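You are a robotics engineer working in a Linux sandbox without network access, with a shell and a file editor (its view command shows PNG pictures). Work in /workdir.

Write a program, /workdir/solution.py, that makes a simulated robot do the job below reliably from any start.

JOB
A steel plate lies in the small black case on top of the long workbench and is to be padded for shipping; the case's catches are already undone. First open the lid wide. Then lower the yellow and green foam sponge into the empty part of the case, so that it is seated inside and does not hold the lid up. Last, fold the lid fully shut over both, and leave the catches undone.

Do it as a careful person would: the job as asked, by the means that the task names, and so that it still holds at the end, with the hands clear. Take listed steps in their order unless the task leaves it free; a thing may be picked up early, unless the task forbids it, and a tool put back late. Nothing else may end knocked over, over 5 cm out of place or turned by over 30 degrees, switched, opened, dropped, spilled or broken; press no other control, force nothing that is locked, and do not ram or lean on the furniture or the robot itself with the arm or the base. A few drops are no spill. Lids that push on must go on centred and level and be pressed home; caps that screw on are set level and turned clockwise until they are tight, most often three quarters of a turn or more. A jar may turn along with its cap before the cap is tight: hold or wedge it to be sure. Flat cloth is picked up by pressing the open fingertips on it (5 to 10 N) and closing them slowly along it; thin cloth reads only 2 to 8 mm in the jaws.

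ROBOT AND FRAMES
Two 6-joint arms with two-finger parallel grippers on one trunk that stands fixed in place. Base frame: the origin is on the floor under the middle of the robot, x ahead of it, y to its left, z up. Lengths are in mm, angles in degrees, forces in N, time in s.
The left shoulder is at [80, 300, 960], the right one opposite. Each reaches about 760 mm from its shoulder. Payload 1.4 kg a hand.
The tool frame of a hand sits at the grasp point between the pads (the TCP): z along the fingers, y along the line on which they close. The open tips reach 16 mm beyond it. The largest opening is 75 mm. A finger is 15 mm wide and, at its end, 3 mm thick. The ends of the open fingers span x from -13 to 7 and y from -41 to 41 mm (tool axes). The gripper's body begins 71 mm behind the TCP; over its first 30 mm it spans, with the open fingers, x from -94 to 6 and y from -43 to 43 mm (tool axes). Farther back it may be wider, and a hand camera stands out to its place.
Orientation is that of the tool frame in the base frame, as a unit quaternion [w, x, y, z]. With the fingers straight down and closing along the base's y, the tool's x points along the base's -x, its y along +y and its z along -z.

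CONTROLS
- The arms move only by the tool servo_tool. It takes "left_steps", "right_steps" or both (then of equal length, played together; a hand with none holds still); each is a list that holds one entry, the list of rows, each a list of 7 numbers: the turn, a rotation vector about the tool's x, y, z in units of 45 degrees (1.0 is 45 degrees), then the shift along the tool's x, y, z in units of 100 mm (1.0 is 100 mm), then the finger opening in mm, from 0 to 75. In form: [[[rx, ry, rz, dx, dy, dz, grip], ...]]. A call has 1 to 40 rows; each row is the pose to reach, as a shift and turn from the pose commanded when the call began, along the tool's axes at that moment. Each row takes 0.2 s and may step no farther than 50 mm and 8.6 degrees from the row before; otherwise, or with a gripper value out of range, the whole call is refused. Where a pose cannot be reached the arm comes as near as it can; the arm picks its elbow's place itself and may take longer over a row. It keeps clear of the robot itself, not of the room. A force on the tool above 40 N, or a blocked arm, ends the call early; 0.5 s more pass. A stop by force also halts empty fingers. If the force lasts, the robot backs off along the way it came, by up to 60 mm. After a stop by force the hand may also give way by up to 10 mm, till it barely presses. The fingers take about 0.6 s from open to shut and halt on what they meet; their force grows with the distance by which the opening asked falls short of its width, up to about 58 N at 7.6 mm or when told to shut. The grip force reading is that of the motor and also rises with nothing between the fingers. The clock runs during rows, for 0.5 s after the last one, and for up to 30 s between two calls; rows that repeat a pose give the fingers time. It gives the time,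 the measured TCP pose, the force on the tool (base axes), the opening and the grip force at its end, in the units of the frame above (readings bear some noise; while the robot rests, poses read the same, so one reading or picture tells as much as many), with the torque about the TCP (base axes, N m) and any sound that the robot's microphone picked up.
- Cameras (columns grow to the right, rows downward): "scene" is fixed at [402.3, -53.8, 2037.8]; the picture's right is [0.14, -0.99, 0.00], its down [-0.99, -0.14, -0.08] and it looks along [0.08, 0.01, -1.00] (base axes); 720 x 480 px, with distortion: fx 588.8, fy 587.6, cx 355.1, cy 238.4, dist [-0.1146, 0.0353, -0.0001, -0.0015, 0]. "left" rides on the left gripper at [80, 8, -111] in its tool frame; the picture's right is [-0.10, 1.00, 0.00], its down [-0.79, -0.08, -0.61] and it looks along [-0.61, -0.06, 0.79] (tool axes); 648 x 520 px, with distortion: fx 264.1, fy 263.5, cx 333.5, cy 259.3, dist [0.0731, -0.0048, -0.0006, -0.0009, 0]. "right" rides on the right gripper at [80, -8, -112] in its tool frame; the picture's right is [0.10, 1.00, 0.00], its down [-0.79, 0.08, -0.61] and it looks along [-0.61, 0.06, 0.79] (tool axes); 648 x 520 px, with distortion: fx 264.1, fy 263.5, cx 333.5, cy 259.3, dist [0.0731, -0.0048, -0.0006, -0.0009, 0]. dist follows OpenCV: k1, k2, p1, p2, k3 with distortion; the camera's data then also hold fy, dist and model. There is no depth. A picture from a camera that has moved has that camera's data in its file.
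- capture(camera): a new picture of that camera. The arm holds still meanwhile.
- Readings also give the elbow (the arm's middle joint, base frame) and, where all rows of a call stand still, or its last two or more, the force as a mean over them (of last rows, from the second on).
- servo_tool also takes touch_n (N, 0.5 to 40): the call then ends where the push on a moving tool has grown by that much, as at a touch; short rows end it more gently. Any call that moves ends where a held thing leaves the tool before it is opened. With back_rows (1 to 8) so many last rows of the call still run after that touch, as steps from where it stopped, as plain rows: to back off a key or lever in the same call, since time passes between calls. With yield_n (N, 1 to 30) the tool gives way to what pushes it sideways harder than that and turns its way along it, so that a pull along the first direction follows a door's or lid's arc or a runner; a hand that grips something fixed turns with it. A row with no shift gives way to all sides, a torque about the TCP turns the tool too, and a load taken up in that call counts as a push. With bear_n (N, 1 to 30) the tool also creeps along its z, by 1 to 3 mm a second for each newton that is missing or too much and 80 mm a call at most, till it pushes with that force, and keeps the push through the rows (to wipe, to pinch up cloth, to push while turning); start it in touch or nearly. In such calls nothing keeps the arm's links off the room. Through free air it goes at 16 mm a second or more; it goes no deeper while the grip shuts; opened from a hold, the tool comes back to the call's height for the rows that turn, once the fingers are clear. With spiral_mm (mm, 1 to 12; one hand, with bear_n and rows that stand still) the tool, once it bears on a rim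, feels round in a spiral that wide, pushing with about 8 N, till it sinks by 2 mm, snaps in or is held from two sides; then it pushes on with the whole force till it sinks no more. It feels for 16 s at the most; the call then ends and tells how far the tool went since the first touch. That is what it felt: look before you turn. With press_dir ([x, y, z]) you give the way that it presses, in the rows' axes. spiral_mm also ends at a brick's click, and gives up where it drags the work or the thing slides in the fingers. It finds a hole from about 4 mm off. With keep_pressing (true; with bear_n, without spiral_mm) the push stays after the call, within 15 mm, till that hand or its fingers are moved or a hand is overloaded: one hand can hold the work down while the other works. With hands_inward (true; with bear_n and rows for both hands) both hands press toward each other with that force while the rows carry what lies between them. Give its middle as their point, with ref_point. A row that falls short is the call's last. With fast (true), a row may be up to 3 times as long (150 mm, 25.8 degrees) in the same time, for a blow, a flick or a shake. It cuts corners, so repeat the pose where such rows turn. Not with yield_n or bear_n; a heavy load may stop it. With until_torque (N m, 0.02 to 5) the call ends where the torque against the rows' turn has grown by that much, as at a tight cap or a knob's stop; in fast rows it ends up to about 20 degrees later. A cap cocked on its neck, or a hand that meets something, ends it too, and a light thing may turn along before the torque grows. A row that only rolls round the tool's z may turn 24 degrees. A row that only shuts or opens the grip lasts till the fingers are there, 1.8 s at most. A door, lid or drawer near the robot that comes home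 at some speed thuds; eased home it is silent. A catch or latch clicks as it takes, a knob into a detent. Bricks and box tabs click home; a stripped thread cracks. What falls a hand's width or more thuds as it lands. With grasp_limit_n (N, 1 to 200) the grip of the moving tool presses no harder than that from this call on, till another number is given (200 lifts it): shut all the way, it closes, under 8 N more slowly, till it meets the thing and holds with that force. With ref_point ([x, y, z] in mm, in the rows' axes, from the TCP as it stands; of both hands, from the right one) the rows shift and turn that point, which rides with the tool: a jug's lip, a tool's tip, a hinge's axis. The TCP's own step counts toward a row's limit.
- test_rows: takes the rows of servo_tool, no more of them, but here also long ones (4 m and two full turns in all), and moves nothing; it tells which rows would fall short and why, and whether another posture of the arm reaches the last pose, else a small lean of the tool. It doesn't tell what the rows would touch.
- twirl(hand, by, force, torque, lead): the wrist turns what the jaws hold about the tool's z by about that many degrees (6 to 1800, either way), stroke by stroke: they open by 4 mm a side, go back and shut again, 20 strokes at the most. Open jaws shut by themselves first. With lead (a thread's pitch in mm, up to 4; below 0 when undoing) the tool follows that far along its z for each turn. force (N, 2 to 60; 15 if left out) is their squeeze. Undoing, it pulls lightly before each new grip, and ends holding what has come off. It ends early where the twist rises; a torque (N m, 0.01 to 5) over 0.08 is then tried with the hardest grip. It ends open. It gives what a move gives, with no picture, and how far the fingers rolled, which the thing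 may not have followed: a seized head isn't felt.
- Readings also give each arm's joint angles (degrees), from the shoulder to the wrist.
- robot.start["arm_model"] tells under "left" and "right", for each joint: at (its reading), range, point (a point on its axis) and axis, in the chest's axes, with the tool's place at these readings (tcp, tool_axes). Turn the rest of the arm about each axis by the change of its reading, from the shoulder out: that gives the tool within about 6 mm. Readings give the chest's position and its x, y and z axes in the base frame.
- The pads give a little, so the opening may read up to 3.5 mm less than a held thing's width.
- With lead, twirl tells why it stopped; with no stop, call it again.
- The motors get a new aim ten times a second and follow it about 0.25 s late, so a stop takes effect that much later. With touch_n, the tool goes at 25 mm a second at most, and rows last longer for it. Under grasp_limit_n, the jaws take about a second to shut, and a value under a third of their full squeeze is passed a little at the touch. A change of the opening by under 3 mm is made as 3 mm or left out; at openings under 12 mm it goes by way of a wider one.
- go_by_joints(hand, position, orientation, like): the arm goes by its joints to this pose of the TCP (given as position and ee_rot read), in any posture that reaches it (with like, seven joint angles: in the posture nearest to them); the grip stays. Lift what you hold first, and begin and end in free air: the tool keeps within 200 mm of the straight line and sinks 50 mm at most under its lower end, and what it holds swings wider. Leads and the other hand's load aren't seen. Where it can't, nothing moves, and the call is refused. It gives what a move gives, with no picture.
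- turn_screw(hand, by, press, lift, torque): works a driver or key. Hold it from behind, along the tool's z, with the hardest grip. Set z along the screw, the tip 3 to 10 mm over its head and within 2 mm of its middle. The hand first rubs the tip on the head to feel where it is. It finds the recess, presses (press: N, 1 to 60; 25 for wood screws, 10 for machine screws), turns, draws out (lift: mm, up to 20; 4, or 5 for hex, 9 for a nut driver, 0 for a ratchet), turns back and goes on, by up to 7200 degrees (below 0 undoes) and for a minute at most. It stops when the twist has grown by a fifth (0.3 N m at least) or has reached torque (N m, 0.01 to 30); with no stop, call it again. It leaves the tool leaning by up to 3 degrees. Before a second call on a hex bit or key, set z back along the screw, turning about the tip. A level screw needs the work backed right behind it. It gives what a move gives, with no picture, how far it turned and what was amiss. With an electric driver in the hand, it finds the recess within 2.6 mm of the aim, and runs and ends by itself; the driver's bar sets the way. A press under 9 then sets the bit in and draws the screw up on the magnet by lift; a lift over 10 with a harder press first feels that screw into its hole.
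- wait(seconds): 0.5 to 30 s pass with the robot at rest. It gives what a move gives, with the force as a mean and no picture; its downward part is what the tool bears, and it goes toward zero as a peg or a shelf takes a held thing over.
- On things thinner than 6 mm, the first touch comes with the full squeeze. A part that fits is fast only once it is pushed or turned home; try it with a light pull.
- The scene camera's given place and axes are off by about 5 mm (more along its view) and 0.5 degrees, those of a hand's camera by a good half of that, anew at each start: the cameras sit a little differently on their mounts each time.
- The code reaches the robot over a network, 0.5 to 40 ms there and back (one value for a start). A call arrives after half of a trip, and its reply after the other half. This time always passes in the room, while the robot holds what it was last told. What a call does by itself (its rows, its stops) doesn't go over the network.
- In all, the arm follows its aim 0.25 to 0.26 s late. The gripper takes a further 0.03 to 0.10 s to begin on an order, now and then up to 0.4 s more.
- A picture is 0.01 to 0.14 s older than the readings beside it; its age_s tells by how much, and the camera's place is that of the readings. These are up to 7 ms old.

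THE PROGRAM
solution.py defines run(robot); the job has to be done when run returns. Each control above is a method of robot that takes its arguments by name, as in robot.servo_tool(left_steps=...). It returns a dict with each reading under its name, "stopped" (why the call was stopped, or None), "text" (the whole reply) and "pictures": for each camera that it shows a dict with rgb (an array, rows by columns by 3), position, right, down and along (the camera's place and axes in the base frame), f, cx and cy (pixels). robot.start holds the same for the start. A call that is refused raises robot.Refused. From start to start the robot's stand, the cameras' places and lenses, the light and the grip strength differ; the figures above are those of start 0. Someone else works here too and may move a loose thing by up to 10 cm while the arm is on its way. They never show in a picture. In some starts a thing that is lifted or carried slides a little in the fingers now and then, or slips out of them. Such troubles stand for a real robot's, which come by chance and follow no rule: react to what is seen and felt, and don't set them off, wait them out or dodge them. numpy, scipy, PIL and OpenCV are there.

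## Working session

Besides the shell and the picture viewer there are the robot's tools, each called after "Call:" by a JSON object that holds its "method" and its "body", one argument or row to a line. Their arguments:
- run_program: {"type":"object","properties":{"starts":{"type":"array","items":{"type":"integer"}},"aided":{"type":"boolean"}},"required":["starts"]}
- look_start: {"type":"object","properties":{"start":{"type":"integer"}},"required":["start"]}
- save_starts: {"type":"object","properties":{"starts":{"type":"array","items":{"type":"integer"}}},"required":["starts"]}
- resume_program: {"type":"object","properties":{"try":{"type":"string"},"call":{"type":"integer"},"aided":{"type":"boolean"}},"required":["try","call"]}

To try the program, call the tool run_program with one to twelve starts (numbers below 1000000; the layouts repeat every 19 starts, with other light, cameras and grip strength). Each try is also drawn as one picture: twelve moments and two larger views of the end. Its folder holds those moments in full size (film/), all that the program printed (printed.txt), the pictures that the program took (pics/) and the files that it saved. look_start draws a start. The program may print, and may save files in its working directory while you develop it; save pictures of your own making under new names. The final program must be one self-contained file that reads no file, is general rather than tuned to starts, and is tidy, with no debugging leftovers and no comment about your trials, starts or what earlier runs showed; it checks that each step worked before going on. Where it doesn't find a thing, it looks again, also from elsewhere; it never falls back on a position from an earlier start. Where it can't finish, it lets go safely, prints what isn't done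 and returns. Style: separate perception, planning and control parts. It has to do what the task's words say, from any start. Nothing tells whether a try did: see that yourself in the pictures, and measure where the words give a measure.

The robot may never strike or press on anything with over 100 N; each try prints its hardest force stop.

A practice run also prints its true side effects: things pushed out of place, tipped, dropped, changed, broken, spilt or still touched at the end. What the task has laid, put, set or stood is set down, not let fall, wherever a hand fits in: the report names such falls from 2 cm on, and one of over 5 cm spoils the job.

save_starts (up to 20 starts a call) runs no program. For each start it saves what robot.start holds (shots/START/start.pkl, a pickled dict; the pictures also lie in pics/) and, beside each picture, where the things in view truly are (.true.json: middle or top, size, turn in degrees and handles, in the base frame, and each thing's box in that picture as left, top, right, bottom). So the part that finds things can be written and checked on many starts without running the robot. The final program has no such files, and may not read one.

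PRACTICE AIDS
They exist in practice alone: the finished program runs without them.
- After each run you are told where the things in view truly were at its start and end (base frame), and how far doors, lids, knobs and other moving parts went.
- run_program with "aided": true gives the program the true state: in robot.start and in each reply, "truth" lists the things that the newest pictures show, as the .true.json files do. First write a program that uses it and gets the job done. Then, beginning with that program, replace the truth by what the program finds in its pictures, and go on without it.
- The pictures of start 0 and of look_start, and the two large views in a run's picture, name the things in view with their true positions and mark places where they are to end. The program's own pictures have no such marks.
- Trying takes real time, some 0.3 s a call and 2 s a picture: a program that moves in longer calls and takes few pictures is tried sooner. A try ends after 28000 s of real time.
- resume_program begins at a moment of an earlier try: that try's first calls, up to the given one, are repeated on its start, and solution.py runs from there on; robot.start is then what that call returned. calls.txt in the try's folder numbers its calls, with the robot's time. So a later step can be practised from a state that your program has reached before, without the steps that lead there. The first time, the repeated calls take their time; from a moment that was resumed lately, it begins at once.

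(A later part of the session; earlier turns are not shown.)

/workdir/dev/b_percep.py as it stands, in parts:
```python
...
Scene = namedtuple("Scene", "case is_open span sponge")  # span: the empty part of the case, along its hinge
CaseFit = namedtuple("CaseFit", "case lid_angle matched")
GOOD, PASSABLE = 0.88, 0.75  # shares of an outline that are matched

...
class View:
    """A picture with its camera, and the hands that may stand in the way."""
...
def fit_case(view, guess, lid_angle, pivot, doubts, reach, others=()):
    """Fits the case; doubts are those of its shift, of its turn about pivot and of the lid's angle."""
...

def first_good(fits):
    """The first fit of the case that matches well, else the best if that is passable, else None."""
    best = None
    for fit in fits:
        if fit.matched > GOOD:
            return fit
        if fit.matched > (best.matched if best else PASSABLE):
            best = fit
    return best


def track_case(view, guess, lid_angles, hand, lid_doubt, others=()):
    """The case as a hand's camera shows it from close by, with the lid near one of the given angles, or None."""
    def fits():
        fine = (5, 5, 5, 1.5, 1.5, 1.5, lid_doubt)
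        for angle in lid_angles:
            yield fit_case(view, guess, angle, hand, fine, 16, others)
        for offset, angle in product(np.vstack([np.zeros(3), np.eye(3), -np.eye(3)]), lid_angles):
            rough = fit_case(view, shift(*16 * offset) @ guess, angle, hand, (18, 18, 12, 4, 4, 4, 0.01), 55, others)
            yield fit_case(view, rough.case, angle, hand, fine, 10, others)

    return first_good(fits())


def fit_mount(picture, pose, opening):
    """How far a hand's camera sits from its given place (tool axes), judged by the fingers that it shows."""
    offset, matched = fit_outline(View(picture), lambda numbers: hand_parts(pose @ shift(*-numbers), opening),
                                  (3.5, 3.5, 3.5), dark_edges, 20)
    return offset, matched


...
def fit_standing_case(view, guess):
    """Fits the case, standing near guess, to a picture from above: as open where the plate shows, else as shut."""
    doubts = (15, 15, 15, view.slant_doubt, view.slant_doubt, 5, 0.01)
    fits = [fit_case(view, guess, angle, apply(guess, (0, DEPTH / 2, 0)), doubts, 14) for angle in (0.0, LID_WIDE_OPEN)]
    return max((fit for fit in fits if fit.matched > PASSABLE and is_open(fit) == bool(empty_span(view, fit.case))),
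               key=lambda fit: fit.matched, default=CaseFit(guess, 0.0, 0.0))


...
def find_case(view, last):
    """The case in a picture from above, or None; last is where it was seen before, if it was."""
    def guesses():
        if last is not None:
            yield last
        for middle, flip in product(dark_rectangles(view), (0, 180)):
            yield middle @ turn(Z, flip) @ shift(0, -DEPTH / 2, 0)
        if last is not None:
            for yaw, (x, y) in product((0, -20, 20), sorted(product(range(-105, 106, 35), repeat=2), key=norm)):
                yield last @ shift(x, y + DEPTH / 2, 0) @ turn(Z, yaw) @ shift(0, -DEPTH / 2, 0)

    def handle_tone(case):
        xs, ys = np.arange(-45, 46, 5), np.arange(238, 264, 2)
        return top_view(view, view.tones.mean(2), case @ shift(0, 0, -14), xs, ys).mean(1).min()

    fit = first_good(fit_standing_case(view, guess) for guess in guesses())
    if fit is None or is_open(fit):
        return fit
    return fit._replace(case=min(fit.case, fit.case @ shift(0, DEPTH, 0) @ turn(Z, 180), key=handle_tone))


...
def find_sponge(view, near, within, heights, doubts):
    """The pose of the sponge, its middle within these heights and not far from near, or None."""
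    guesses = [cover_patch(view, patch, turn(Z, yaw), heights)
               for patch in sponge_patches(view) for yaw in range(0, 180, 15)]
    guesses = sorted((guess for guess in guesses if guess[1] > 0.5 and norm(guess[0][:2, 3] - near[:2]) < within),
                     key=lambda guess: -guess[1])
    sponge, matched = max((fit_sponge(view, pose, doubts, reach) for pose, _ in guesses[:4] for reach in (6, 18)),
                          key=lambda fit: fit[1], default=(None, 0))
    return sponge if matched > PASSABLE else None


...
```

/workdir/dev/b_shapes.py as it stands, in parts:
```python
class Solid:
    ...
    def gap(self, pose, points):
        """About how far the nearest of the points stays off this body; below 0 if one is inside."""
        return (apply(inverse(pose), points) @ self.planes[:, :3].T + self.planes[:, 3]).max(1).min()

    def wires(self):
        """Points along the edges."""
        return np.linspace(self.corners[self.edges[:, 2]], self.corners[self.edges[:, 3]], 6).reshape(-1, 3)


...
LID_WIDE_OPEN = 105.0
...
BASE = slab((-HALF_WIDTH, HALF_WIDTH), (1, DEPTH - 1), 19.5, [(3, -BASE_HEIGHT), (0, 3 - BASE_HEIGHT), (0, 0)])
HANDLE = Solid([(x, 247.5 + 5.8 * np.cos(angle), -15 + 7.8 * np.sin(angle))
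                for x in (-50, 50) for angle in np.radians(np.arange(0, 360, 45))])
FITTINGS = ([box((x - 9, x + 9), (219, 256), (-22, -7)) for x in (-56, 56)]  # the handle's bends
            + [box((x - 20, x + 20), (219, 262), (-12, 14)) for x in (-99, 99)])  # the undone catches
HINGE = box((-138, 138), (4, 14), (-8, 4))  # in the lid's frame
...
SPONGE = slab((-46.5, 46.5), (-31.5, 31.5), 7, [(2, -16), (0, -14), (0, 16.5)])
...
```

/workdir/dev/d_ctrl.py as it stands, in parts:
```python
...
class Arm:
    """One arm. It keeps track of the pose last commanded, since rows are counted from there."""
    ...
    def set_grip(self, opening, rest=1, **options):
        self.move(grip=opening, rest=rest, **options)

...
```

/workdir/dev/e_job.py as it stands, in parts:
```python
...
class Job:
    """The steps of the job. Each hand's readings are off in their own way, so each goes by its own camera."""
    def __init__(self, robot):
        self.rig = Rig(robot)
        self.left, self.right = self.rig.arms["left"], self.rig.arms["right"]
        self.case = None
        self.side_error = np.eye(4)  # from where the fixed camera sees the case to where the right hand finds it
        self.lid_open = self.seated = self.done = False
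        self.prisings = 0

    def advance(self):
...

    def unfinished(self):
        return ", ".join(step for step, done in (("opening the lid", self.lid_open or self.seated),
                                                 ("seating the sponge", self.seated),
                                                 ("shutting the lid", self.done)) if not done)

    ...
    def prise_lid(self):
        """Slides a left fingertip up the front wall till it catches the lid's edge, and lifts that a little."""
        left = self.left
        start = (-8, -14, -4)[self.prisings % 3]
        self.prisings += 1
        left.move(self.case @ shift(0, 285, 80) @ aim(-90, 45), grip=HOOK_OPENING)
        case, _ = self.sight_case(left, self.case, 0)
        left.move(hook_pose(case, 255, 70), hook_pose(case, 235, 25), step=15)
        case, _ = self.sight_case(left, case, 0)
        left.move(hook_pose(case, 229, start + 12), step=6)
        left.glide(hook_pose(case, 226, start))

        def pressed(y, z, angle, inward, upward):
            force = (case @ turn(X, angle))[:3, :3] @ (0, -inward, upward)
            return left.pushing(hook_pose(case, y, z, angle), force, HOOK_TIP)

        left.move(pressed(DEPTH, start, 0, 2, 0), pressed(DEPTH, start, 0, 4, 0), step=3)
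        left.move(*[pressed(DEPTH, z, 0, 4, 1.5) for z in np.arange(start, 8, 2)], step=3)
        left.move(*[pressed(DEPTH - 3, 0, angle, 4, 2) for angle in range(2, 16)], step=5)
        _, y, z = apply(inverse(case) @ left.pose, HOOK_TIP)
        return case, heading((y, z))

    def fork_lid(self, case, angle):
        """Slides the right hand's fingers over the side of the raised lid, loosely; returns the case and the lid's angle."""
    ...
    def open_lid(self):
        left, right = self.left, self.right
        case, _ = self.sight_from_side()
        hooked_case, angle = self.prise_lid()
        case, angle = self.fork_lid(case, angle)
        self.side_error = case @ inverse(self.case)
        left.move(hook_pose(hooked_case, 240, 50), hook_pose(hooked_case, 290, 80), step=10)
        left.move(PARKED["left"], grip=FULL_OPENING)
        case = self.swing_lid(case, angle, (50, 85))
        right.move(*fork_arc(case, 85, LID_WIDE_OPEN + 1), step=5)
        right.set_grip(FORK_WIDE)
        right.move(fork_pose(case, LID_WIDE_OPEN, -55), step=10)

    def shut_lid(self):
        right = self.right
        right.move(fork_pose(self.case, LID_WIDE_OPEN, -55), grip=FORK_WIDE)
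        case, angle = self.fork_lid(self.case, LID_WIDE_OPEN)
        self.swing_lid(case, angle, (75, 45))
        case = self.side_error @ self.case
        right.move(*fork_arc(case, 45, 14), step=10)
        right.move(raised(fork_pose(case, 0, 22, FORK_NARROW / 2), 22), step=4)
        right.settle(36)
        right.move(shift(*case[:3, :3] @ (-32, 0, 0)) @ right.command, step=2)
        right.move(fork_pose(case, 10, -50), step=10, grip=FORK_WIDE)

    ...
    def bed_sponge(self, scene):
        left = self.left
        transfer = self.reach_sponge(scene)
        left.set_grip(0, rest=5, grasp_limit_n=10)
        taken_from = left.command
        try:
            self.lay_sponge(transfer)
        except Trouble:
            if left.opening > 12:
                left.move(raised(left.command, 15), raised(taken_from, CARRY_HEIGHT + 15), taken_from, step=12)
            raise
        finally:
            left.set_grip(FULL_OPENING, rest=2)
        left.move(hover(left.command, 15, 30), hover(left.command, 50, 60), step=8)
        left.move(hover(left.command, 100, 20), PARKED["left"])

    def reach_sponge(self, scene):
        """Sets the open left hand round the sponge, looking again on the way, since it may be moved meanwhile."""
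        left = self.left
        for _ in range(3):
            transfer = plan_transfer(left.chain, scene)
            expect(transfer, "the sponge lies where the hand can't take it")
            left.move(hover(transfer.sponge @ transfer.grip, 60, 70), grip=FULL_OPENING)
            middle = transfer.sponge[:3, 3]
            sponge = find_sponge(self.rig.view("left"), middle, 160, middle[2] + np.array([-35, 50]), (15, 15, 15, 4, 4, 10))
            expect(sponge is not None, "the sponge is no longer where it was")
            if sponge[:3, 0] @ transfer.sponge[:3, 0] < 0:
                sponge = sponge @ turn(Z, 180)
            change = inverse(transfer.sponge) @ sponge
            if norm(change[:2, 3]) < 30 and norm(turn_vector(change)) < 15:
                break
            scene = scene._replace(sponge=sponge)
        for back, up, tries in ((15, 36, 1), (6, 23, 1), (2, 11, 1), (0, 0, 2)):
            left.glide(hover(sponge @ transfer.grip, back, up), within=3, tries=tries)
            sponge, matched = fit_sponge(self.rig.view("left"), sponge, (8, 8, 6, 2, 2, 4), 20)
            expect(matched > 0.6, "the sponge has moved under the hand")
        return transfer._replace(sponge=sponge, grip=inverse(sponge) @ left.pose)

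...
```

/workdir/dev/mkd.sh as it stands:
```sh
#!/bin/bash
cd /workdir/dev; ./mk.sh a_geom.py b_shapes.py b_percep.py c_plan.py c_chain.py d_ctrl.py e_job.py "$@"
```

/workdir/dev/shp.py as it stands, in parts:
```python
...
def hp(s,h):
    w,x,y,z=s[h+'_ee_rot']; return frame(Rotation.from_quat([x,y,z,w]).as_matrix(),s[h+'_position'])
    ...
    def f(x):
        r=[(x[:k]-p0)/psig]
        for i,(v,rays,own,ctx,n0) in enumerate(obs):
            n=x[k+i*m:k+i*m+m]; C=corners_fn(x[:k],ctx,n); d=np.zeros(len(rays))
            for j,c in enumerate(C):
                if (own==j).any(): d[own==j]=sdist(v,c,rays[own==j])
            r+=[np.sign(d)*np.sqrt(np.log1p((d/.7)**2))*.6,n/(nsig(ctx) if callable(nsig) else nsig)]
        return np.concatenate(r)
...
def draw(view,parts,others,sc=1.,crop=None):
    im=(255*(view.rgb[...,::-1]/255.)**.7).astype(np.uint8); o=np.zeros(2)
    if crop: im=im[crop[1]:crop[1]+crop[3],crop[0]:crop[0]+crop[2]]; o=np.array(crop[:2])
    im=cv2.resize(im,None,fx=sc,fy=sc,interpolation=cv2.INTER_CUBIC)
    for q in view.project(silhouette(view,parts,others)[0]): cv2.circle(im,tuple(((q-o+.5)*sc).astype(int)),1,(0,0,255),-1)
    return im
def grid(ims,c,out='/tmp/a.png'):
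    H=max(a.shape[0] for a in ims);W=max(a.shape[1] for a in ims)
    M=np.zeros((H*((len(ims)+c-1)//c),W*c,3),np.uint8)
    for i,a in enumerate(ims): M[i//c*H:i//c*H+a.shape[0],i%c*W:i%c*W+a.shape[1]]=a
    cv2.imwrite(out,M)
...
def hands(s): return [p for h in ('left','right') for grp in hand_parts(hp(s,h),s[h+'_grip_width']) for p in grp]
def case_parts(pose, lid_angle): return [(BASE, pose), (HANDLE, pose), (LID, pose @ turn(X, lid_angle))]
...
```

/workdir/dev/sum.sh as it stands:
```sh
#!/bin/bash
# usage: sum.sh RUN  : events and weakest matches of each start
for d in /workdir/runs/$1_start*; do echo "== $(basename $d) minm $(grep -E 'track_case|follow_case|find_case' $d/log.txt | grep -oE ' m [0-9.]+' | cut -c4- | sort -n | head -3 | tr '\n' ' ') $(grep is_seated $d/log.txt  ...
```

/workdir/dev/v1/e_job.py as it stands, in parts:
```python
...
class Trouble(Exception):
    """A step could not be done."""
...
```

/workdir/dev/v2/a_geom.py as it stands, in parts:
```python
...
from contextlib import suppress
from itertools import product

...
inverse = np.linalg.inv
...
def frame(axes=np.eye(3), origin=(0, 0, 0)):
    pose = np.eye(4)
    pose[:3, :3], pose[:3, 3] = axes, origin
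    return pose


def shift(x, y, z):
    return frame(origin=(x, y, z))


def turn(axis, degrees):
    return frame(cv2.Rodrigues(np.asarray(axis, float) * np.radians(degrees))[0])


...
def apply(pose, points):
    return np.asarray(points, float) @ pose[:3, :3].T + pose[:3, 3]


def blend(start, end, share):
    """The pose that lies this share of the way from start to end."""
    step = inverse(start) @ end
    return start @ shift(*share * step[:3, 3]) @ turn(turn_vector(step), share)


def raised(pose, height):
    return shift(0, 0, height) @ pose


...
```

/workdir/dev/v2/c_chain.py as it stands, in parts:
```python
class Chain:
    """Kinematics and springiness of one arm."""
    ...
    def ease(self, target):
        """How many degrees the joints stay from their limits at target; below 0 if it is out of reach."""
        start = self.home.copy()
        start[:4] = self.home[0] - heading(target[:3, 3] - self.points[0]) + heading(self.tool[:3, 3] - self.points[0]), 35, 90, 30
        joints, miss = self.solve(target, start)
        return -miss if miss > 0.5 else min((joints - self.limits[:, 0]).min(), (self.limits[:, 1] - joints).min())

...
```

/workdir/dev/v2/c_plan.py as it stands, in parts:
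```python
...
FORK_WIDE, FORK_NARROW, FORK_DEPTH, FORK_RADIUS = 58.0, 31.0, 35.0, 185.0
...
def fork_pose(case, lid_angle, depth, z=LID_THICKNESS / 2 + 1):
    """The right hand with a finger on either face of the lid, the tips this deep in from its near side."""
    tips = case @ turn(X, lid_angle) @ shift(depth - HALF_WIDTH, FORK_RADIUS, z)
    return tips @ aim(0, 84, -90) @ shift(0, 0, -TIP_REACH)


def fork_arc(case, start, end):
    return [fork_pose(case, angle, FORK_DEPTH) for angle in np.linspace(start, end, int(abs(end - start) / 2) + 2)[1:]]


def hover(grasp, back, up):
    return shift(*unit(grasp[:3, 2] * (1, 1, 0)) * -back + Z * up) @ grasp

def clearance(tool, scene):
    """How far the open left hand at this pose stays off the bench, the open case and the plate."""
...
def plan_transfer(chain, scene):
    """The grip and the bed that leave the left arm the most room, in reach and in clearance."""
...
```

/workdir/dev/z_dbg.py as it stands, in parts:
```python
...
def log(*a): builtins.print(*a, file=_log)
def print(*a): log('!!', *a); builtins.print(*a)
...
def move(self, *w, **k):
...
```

```bash
cd /workdir; dev/sum.sh 021 120 2; grep -vE 'fit_sponge' runs/021_start67011/log.txt | cut -c1-130 | grep -E 'track|mount|find|Start' | head -24; ls runs/021_start67011 | grep right | tr '\n' ' '; cat > dev/w4.py <<'EOF'
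exec(open('/workdir/dev/shp.py').read())
import sys
ims=[]
d=sys.argv[1]; C=shift(582,-117,958)@turn(Z,28)
for n in sys.argv[2:]:
    s=pickle.load(open(f'{d}/snap{int(n):03d}_right.pkl','rb')); cam='right'
    s0=pickle.load(open(sorted(glob.glob(d+'/snap*_right.pkl'))[0],'rb'))
    off=hp(s,cam)[:3,:3]@fit_mount(s0['pictures'][cam],hp(s0,cam),s0[cam+'_grip_width'])[0]
    v=View(s['pictures'][cam],hands(s),off,False); piv=hp(s,cam)[:3,3]
    fits=[]
    for o in np.vstack([np.zeros(3), np.eye(3), -np.eye(3)])*16:
        c,a,m=fit_case(v,shift(*o)@C,105,piv,(18,18,12,4,4,4,.01),55); fits.append(fit_case(v,c,a,piv,(5,5,5,1.5,1.5,1.5,5),10))
    c,a,m=max(fits,key=lambda f:f[2]); print(n,[(int(f[1]),round(float(f[2]),2)) for f in fits],apply(inverse(c),piv))
    ims.append(draw(v,case_parts(c,a),[(x,c) for x in FITTINGS]+[(HINGE,c@turn(X,a))],1.3))
grid(ims,2)
EOF
```

```text
== 021_start1041 minm 0.90 0.91 0.91      is_seated True [-51.8 139.6 -16.9] held  [330.9 213.1] [329.6 211.7] [329.5 212. ]
== 021_start123457 minm 0.90 0.93 0.93      is_seated True [-51.1 136.2 -16.9] held  [329.  220.2] [328.1 212.9] [327.8 212.9]
== 021_start2718 minm 0.84 0.94 0.94      is_seated True [-59.2 133.6 -16.9] held  [335.8 209.4] [334.5 204.1] [334.2 205.1]
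== 021_start299792 minm 0.82 0.95 0.95      is_seated True [-63.4 134.5 -16.9] held  [328.4 211.4] [327.  205.1] [326.5 206.6]
== 021_start31415 minm 0.89 0.89 0.92      is_seated True [-63.8 136.6 -16.9] held  [331.3 208.8] [330.  202.7] [329.4 203.5]
== 021_start40417 minm 0.88 0.89 0.91      is_seated True [-60.  135.5 -17. ] held  [337.1 202.9] [335.8 198.1] [335.3 198.4]
== 021_start52903 minm 0.90 0.91 0.93      is_seated True [-57.9 136.3 -16.9] held  [333.1 219.4] [331.6 214.5] [331.5 215.8]
== 021_start67011 minm 0.87 0.87 0.87      is_seated True [-67.2 143.  -16.9] held  [335.9 219.9] [334.3 214.2] [333.9 214.2]
    track_case None
!! Starting the step over: the right hand doesn't see the case where it should be.
    fit_mount [-1.9 -2.4 -0.2] 0.90
    fit_mount [-1.1 -1.6 -3.7] 0.94
    find_case [ 566.3 -110.9  959.4] 28.2 ang 0 m 0.93
    track_case [ 1.   5.6 17.8] [ 2.6 -2.4  0.6] ang 0.1 m 0.94 tcp [-219.7  171.    47.1]
    track_case [ 16.8 -12.5   3.3] [ 0.1 -1.9 -1.3] ang -0.0 m 0.96 tcp [-11.8 308.5  78.2]
    track_case [-3.5  4.  -1.3] [-0.3 -0.2 -0. ] ang -0.0 m 0.97 tcp [  1.5 228.8  61. ]
    track_case [-1.6 -0.3  0.9] [-0.5 -0.  -0.4] ang 15.2 m 0.99 tcp [-218.5  170.4   45. ]
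    track_case [ 1.  -0.4 -1.1] [-0.4 -0.5 -0.4] ang 15.7 m 0.97 tcp [-178.6  174.9   62.5]
    track_case [ 7.2 -1.1  6.3] [-0.9 -1.6 -0.1] ang 44.0 m 0.96 tcp [-139.2  119.   133. ]
    track_case [ 8.5 -2.6 -0.9] [-1.9 -0.9  0.4] ang 81.6 m 1.00 tcp [-140.    12.2  180.9]
    find_case [ 570.2 -112.1  948.4] 28.5 ang 105 m 0.89
    track_case [17.5 -8.5  3.9] [ 0.5 -1.7 -1.3] ang 105.0 m 1.00 tcp [-35.  368.3  43.6]
    find_case [ 570.3 -112.1  948.3] 28.6 ang 105 m 0.90
    track_case None
!! Starting the step over: the right hand doesn't see the case where it should be.
    find_case [ 570.2 -112.1  948.8] 28.6 ang 105 m 0.87
    track_case None
!! Starting the step over: the right hand doesn't see the case where it should be.
    find_case [ 570.2 -112.1  948.7] 28.6 ang 105 m 0.88
    track_case None
!! Starting the step over: the right hand doesn't see the case where it should be.
    find_case [ 572.6 -111.1  947.7] 28.0 ang 105 m 0.90
    track_case None
!! Starting the step over: the right hand doesn't see the case where it should be.
snap004_right.pkl snap008_right.pkl snap018_right.pkl snap021_right.pkl snap027_right.pkl snap029_right.pkl snap062_right.pkl snap067_right.pkl snap072_right.pkl snap077_right.pkl snap082_right.pkl snap087_right.pkl snap092_right.pkl snap097_right.pkl snap102_right.pkl snap107_right.pkl snap112_right.pkl snap117_right.pkl 
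```

```bash
cd /workdir; python3 dev/w4.py runs/021_start67011 29 62
```

```text
29 [(104, 0.16), (104, 0.19), (104, 0.1), (104, 0.25), (104, 0.22), (104, 0.14), (105, 0.2)] [-143.37   24.36  195.15]
62 [(104, 0.71), (104, 0.86), (104, 0.71), (104, 0.67), (104, 0.58), (105, 0.23), (104, 0.68)] [-223.53  -63.23  164.46]
```

View /tmp/a.png

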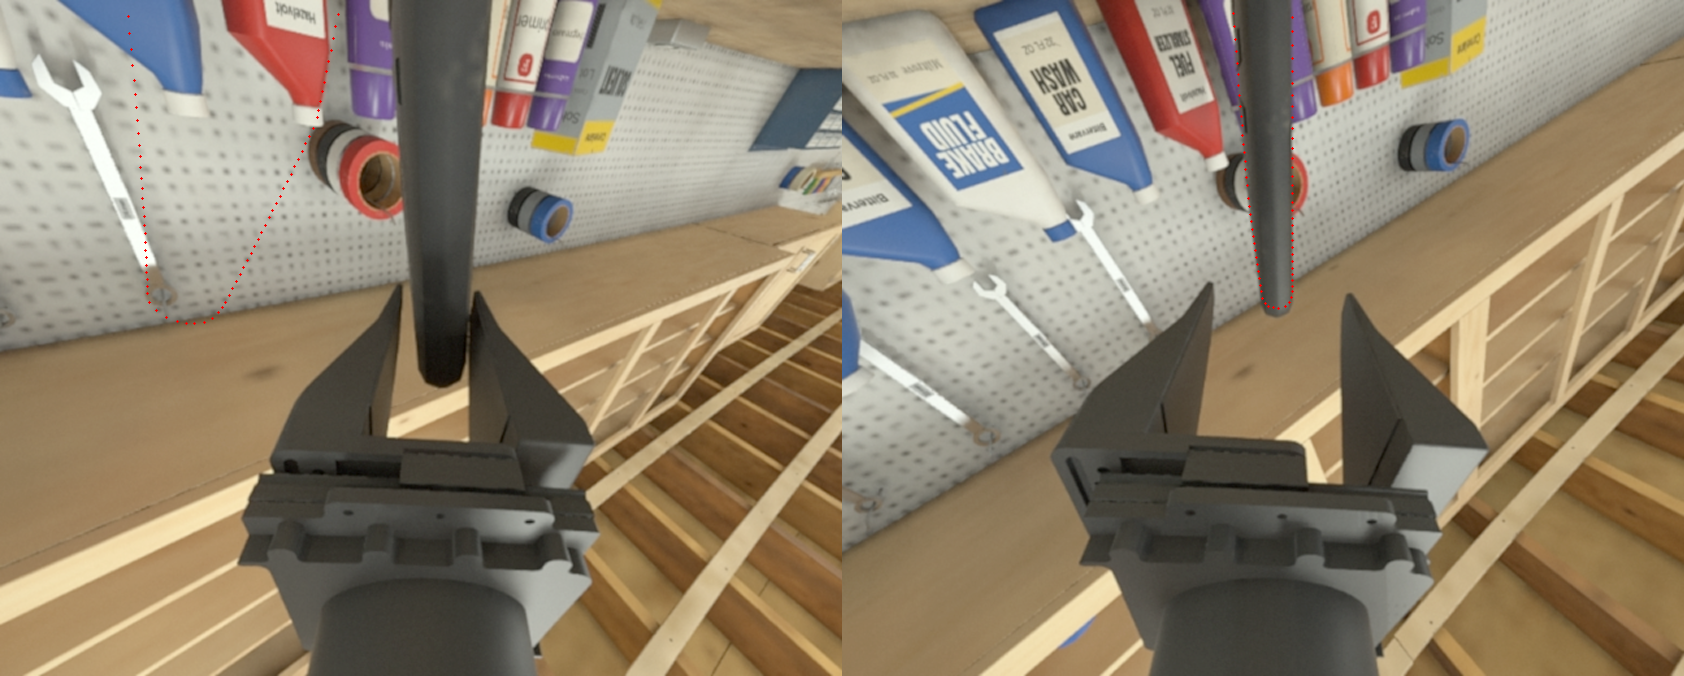

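```bash
cd /workdir; python3 - <<'EOF'
def sub(f,a,b):
    s=open(f).read(); assert s.count(a)==1,(f,a,s.count(a)); open(f,'w').write(s.replace(a,b))
f='dev/b_percep.py'
sub(f,"GOOD, PASSABLE = 0.88, 0.75  # shares of an outline that are matched","GOOD, FAIR, POOR = 0.88, 0.75, 0.6  # shares of an outline that are matched")
sub(f,'''def first_good(fits):
    """The first fit of the case that matches well, else the best if that is passable, else None."""''','''def first_good(fits, least):
    """The first fit of the case that matches well, else the best if that matches better than least, else None."""''')
sub(f,"best.matched if best else PASSABLE","best.matched if best else least")
sub(f,"return first_good(fits())","return first_good(fits(), POOR)")
sub(f,"fit.matched > PASSABLE and is_open","fit.matched > FAIR and is_open")
sub(f,"first_good(fit_standing_case(view, guess) for guess in guesses())","first_good((fit_standing_case(view, guess) for guess in guesses()), FAIR)")
sub(f,"if matched > PASSABLE else None","if matched > FAIR else None")
f='dev/e_job.py'
sub(f,"""        self.side_error = np.eye(4)  # from where the fixed camera sees the case to where the right hand finds it
""","""        self.low_error = self.high_error = np.eye(4)  # from the surveyed case to where the right hand finds it
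""")
sub(f,"self.side_error = case @ inverse(self.case)","self.low_error = case @ inverse(self.case)")
sub(f,"case = self.side_error @ self.case","case = self.low_error @ self.case")
sub(f,"""        right.move(*fork_arc(case, 85, LID_WIDE_OPEN + 1), step=5)
""","""        self.high_error = case @ inverse(self.case)
        right.move(*fork_arc(case, 85, LID_WIDE_OPEN + 1), step=5)
""")
sub(f,"""        right.move(fork_pose(self.case, LID_WIDE_OPEN, -55), grip=FORK_WIDE)
        case, angle = self.fork_lid(self.case, LID_WIDE_OPEN)
""","""        case = self.high_error @ self.case
        right.move(fork_pose(case, LID_WIDE_OPEN, -55) @ shift(0, self.vary("viewpoint", 0, 25, -25), 0), grip=FORK_WIDE)
        case, angle = self.fork_lid(case, LID_WIDE_OPEN)
""")
sub(f,"""        start = (-8, -14, -4)[self.prisings % 3]
        self.prisings += 1
""","""        start = self.vary("fingertip's height", -8, -14, -4)
""")
sub(f,"""        self.prisings = 0
""","""        self.variations = {}
""")
sub(f,"""    def unfinished(self):""","""    def vary(self, name, *values):
        \"\"\"The next of these values in turn, so that a step that failed is not repeated just as it was.\"\"\"
        return next(self.variations.setdefault(name, cycle(values)))

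    def unfinished(self):""")
sub(f,"matched > 0.6,","matched > POOR,")
sub('dev/a_geom.py',"from itertools import product","from itertools import cycle, product")
EOF
dev/mkd.sh z_dbg.py
```

```text
(no output)
```

Call:
{"method": "run_program", "body": {
  "starts": [67011],
  "aided": true
}}

```text
start 67011: the program ran to its end; ended at 145 s after 86 calls; force stops 0; side effects: none; picture: runs/022_start67011/film.png
truly, at the start (base frame, mm): small socket case lid middle [530.0, -20.0, 969.0], turned to -0.0 degrees (shut 0.0, open 105.0); sponge middle [420.0, 190.0, 936.0]; oily rag middle [468.0, 330.0, 924.0], its own corners [[563.0, 432.0, 923.0], [367.0, 426.0, 925.0], [372.0, 229.0, 924.0], [569.0, 232.0, 923.0]], 100% lying open; bench mat middle [442.0, -551.0, 920.0], its own corners [[574.0, -297.0, 923.0], [326.0, -297.0, 903.0], [327.0, -797.0, 892.0], [567.0, -798.0, 923.0]], 96% lying open; small socket case right catch middle [378.0, 54.0, 953.0], turned to 80.0 degrees (shut 0.0, open 80.0); small socket case left catch middle [553.0, 147.0, 953.0], turned to 80.0 degrees (shut 0.0, open 80.0); small socket case middle [521.0, -3.0, 939.0], turned -152.0 degrees; steel plate middle [591.0, 12.0, 931.0], turned -62.0 degrees; paper cut list middle [710.0, 360.0, 920.0], its own corners [[787.0, 519.0, 920.0], [575.0, 474.0, 920.0], [633.0, 201.0, 920.0], [845.0, 246.0, 920.0]], 100% lying open
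truly, at the end (base frame, mm): small socket case lid middle [530.0, -20.0, 969.0], turned to -0.0 degrees (shut 0.0, open 105.0); sponge middle [458.0, -25.0, 941.0]; small socket case top [530.0, -20.0, 925.0], turned -152.0 degrees; oily rag middle [468.0, 330.0, 924.0], its own corners [[563.0, 432.0, 923.0], [367.0, 426.0, 925.0], [372.0, 229.0, 924.0], [569.0, 232.0, 923.0]], 100% lying open; bench mat middle [442.0, -551.0, 920.0], its own corners [[574.0, -297.0, 923.0], [326.0, -297.0, 903.0], [327.0, -797.0, 892.0], [567.0, -798.0, 923.0]], 96% lying open; small socket case right catch middle [378.0, 54.0, 953.0], turned to 80.0 degrees (shut 0.0, open 80.0); small socket case left catch middle [553.0, 147.0, 953.0], turned to 80.0 degrees (shut 0.0, open 80.0)
truly, parts that move: small socket case lid turns from 0 (shut) to 105 (open) degrees: -0 at the start, -0 to 105 on the way, -0 at the end; small socket case right catch turns from 0 (shut) to 80 (open) degrees: 80 at the start, 80 to 80 on the way, 80 at the end; small socket case left catch turns from 0 (shut) to 80 (open) degrees: 80 at the start, 80 to 80 on the way, 80 at the end; palm sander switch turns from 0 (shut) to 50 (open) degrees: -0 at the start, -0 to -0 on the way, -0 at the end
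```

```bash
cd /workdir; cat > dev/w5.py <<'EOF'
for f in ('a_geom.py','b_shapes.py','b_percep.py','c_plan.py','c_chain.py'): exec(open('/workdir/dev/'+f).read())
import pickle,sys
from multiprocessing import Pool
s=pickle.load(open('shots/0/start.pkl','rb'))
chain=Chain(s['arm_model']['left'],frame(np.transpose(s['chest axes']),s['chest position']))
ST=[((632,-167),(470,140),385),((632,-217),(470,90),385),((582,-117),(420,190),335)]
def one(a):
    k,yaw,dx,dy=a; O,S,edge=ST[k]
    case=shift(*O,958)@turn(Z,28); sp=shift(S[0]+dx,S[1]+dy,936)@turn(Z,yaw)
    if np.hypot(dx,dy)>105: return ' '
    pts=apply(sp,SPONGE.wires())
    if min(b.gap(case,pts) for b in [BASE,HANDLE]+FITTINGS)<1 or pts[:,0].min()<edge-15: return '#'
    sc=Scene(case,True,(-145,9),sp); t=plan_transfer(chain,sc)
    if t is None: return 'X'
    c=min(clearance(t.sponge@t.grip,sc),clearance(case@t.bed@t.grip,sc)); e=min(chain.ease(raised(t.sponge@t.grip,35)),chain.ease(hover(t.sponge@t.grip,60,70)))
    return 'c' if c<0 else 'e' if e<0 else '-' if c<4 or e<10 else '.'
g=range(-100,101,25); yaws=(0,30,60,90,120,150)
with Pool(2) as p:
    for k in range(3):
        R={y:np.array(p.map(one,[(k,y,dx,dy) for dx in g[::-1] for dy in g[::-1]])).reshape(9,9) for y in yaws}
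        print('stand',k,'(rows: far..near, columns: left..right) yaws',yaws)
        for i in range(9): print('  |  '.join(''.join(R[y][i]) for y in yaws))
EOF
time OMP_NUM_THREADS=1 python3 dev/w5.py
```

```text
stand 0 (rows: far..near, columns: left..right) yaws (0, 30, 60, 90, 120, 150)
   .##     |     .c#     |     X##     |     X##     |     .##     |     .##   
  ...##    |    ...##    |    eXX##    |    XXX##    |    ...#.    |    ...##  
 ....###   |   .....##   |   eeXX#X#   |   Xeee###   |   ....###   |   ....#.# 
......###  |  ......X##  |  eeeeXX###  |  eeeeee###  |  ......#.#  |  ......###
.......##  |  ......-##  |  eeeeeX###  |  eeeee-###  |  ......###  |  ......#-#
.......##  |  ......c##  |  eeeeeeX##  |  eeee---##  |  .......##  |  .......##
 .......   |   #######   |   eeeeeX#   |   eee--.#   |   ......#   |   ####### 
  #####    |    #####    |    #####    |    #####    |    #####    |    #####  
   ###     |     ###     |     ###     |     ###     |     ###     |     ###   
stand 1 (rows: far..near, columns: left..right) yaws (0, 30, 60, 90, 120, 150)
   .##     |     .c#     |     X##     |     X##     |     .##     |     .##   
  ...##    |    ...##    |    XXX##    |    Xee##    |    ...#.    |    ...##  
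 ....###   |   ....-##   |   XXXX#X#   |   eeee###   |   ....###   |   ....#.# 
......###  |  ......X##  |  eeXXXX###  |  eeee--###  |  ......#.#  |  ......###
.......##  |  .....--##  |  eeeXXX###  |  eee--.###  |  ......###  |  ......#-#
.......##  |  .....-c##  |  eeeXXXX##  |  ee---..##  |  .......##  |  .......##
 .......   |   #######   |   eeeXXX#   |   e--...#   |   ......#   |   ####### 
  #####    |    #####    |    #####    |    #####    |    #####    |    #####  
   ###     |     ###     |     ###     |     ###     |     ###     |     ###   
stand 2 (rows: far..near, columns: left..right) yaws (0, 30, 60, 90, 120, 150)
   .##     |     .c#     |     c##     |     X##     |     .##     |     .##   
  ...##    |    ...##    |    eee##    |    eee##    |    ...#.    |    ...##  
 ....###   |   .....##   |   -eee#c#   |   eeee###   |   ....###   |   ....#.# 
......###  |  ......X##  |  --eeee###  |  eeeeee###  |  ......#.#  |  ......###
.......##  |  ......-##  |  --eeee###  |  eeeeee###  |  ......###  |  ......#-#
.......##  |  ......-##  |  --eeeee##  |  eeeeee-##  |  -......##  |  .......##
 .......   |   #######   |   -e-eee#   |   ee----#   |   ......#   |   ####### 
  #####    |    #####    |    #####    |    #####    |    #####    |    #####  
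   ###     |     ###     |     ###     |     ###     |     ###     |     ###   
real	1m54.888s
user	3m12.969s
sys	0m20.426s
```

```bash
cd /workdir; python3 - <<'EOF'
def sub(f,a,b):
    s=open(f).read(); assert s.count(a)==1,(f,a,s.count(a)); open(f,'w').write(s.replace(a,b))
f='dev/e_job.py'
sub(f,"""        except Trouble:
            if left.opening > 12:
""","""        except Trouble:
            left.set_grip(0, rest=5)
            if left.opening > 12:
""")
EOF
cat > dev/y_drop.py <<'EOF'


# staged drop: let go of the sponge where its middle first passes a given y in the case's frame
import zlib
_lay = Job.lay_sponge; _drops = []
def lay(self, transfer):
    if _drops: return _lay(self, transfer)
    rng = np.random.default_rng(zlib.crc32(self.rig.robot.start['pictures']['scene']['rgb'].tobytes()) + SEED)
    ydrop = rng.uniform(*YRANGE); _drops.append(ydrop)
    left, held, inner = self.left, inverse(transfer.grip), Arm.move
    def yof(p): return (inverse(self.case) @ p @ held)[1, 3]
    def mv(arm, *w, **k):
        if arm is left and w and yof(w[-1]) < ydrop:
            Arm.move = inner
            a, b = yof(arm.command), yof(w[-1])
            inner(arm, blend(arm.command, w[-1], np.clip((a - ydrop) / (a - b), 0, 1)), **k)
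            inner(arm, grip=75, rest=2); inner(arm, grip=0)
            log('!! STAGED DROP at y', round(ydrop))
            raise Trouble('staged drop')
        inner(arm, *w, **k)
    Arm.move = mv
    try: _lay(self, transfer)
    finally: Arm.move = inner
Job.lay_sponge = lay
SEED, YRANGE = 0, (175, 320)
_adv = Job.advance; _count = [0]
def adv(self):
    _count[0] += 1
    if _count[0] > 5 or (_drops and self.seated): self.done = True; return
    _adv(self)
Job.advance = adv
Job.shut_lid = Job.confirm_shut = lambda self: None
EOF
dev/mkd.sh z_dbg.py y_drop.py
```

```text
(no output)
```

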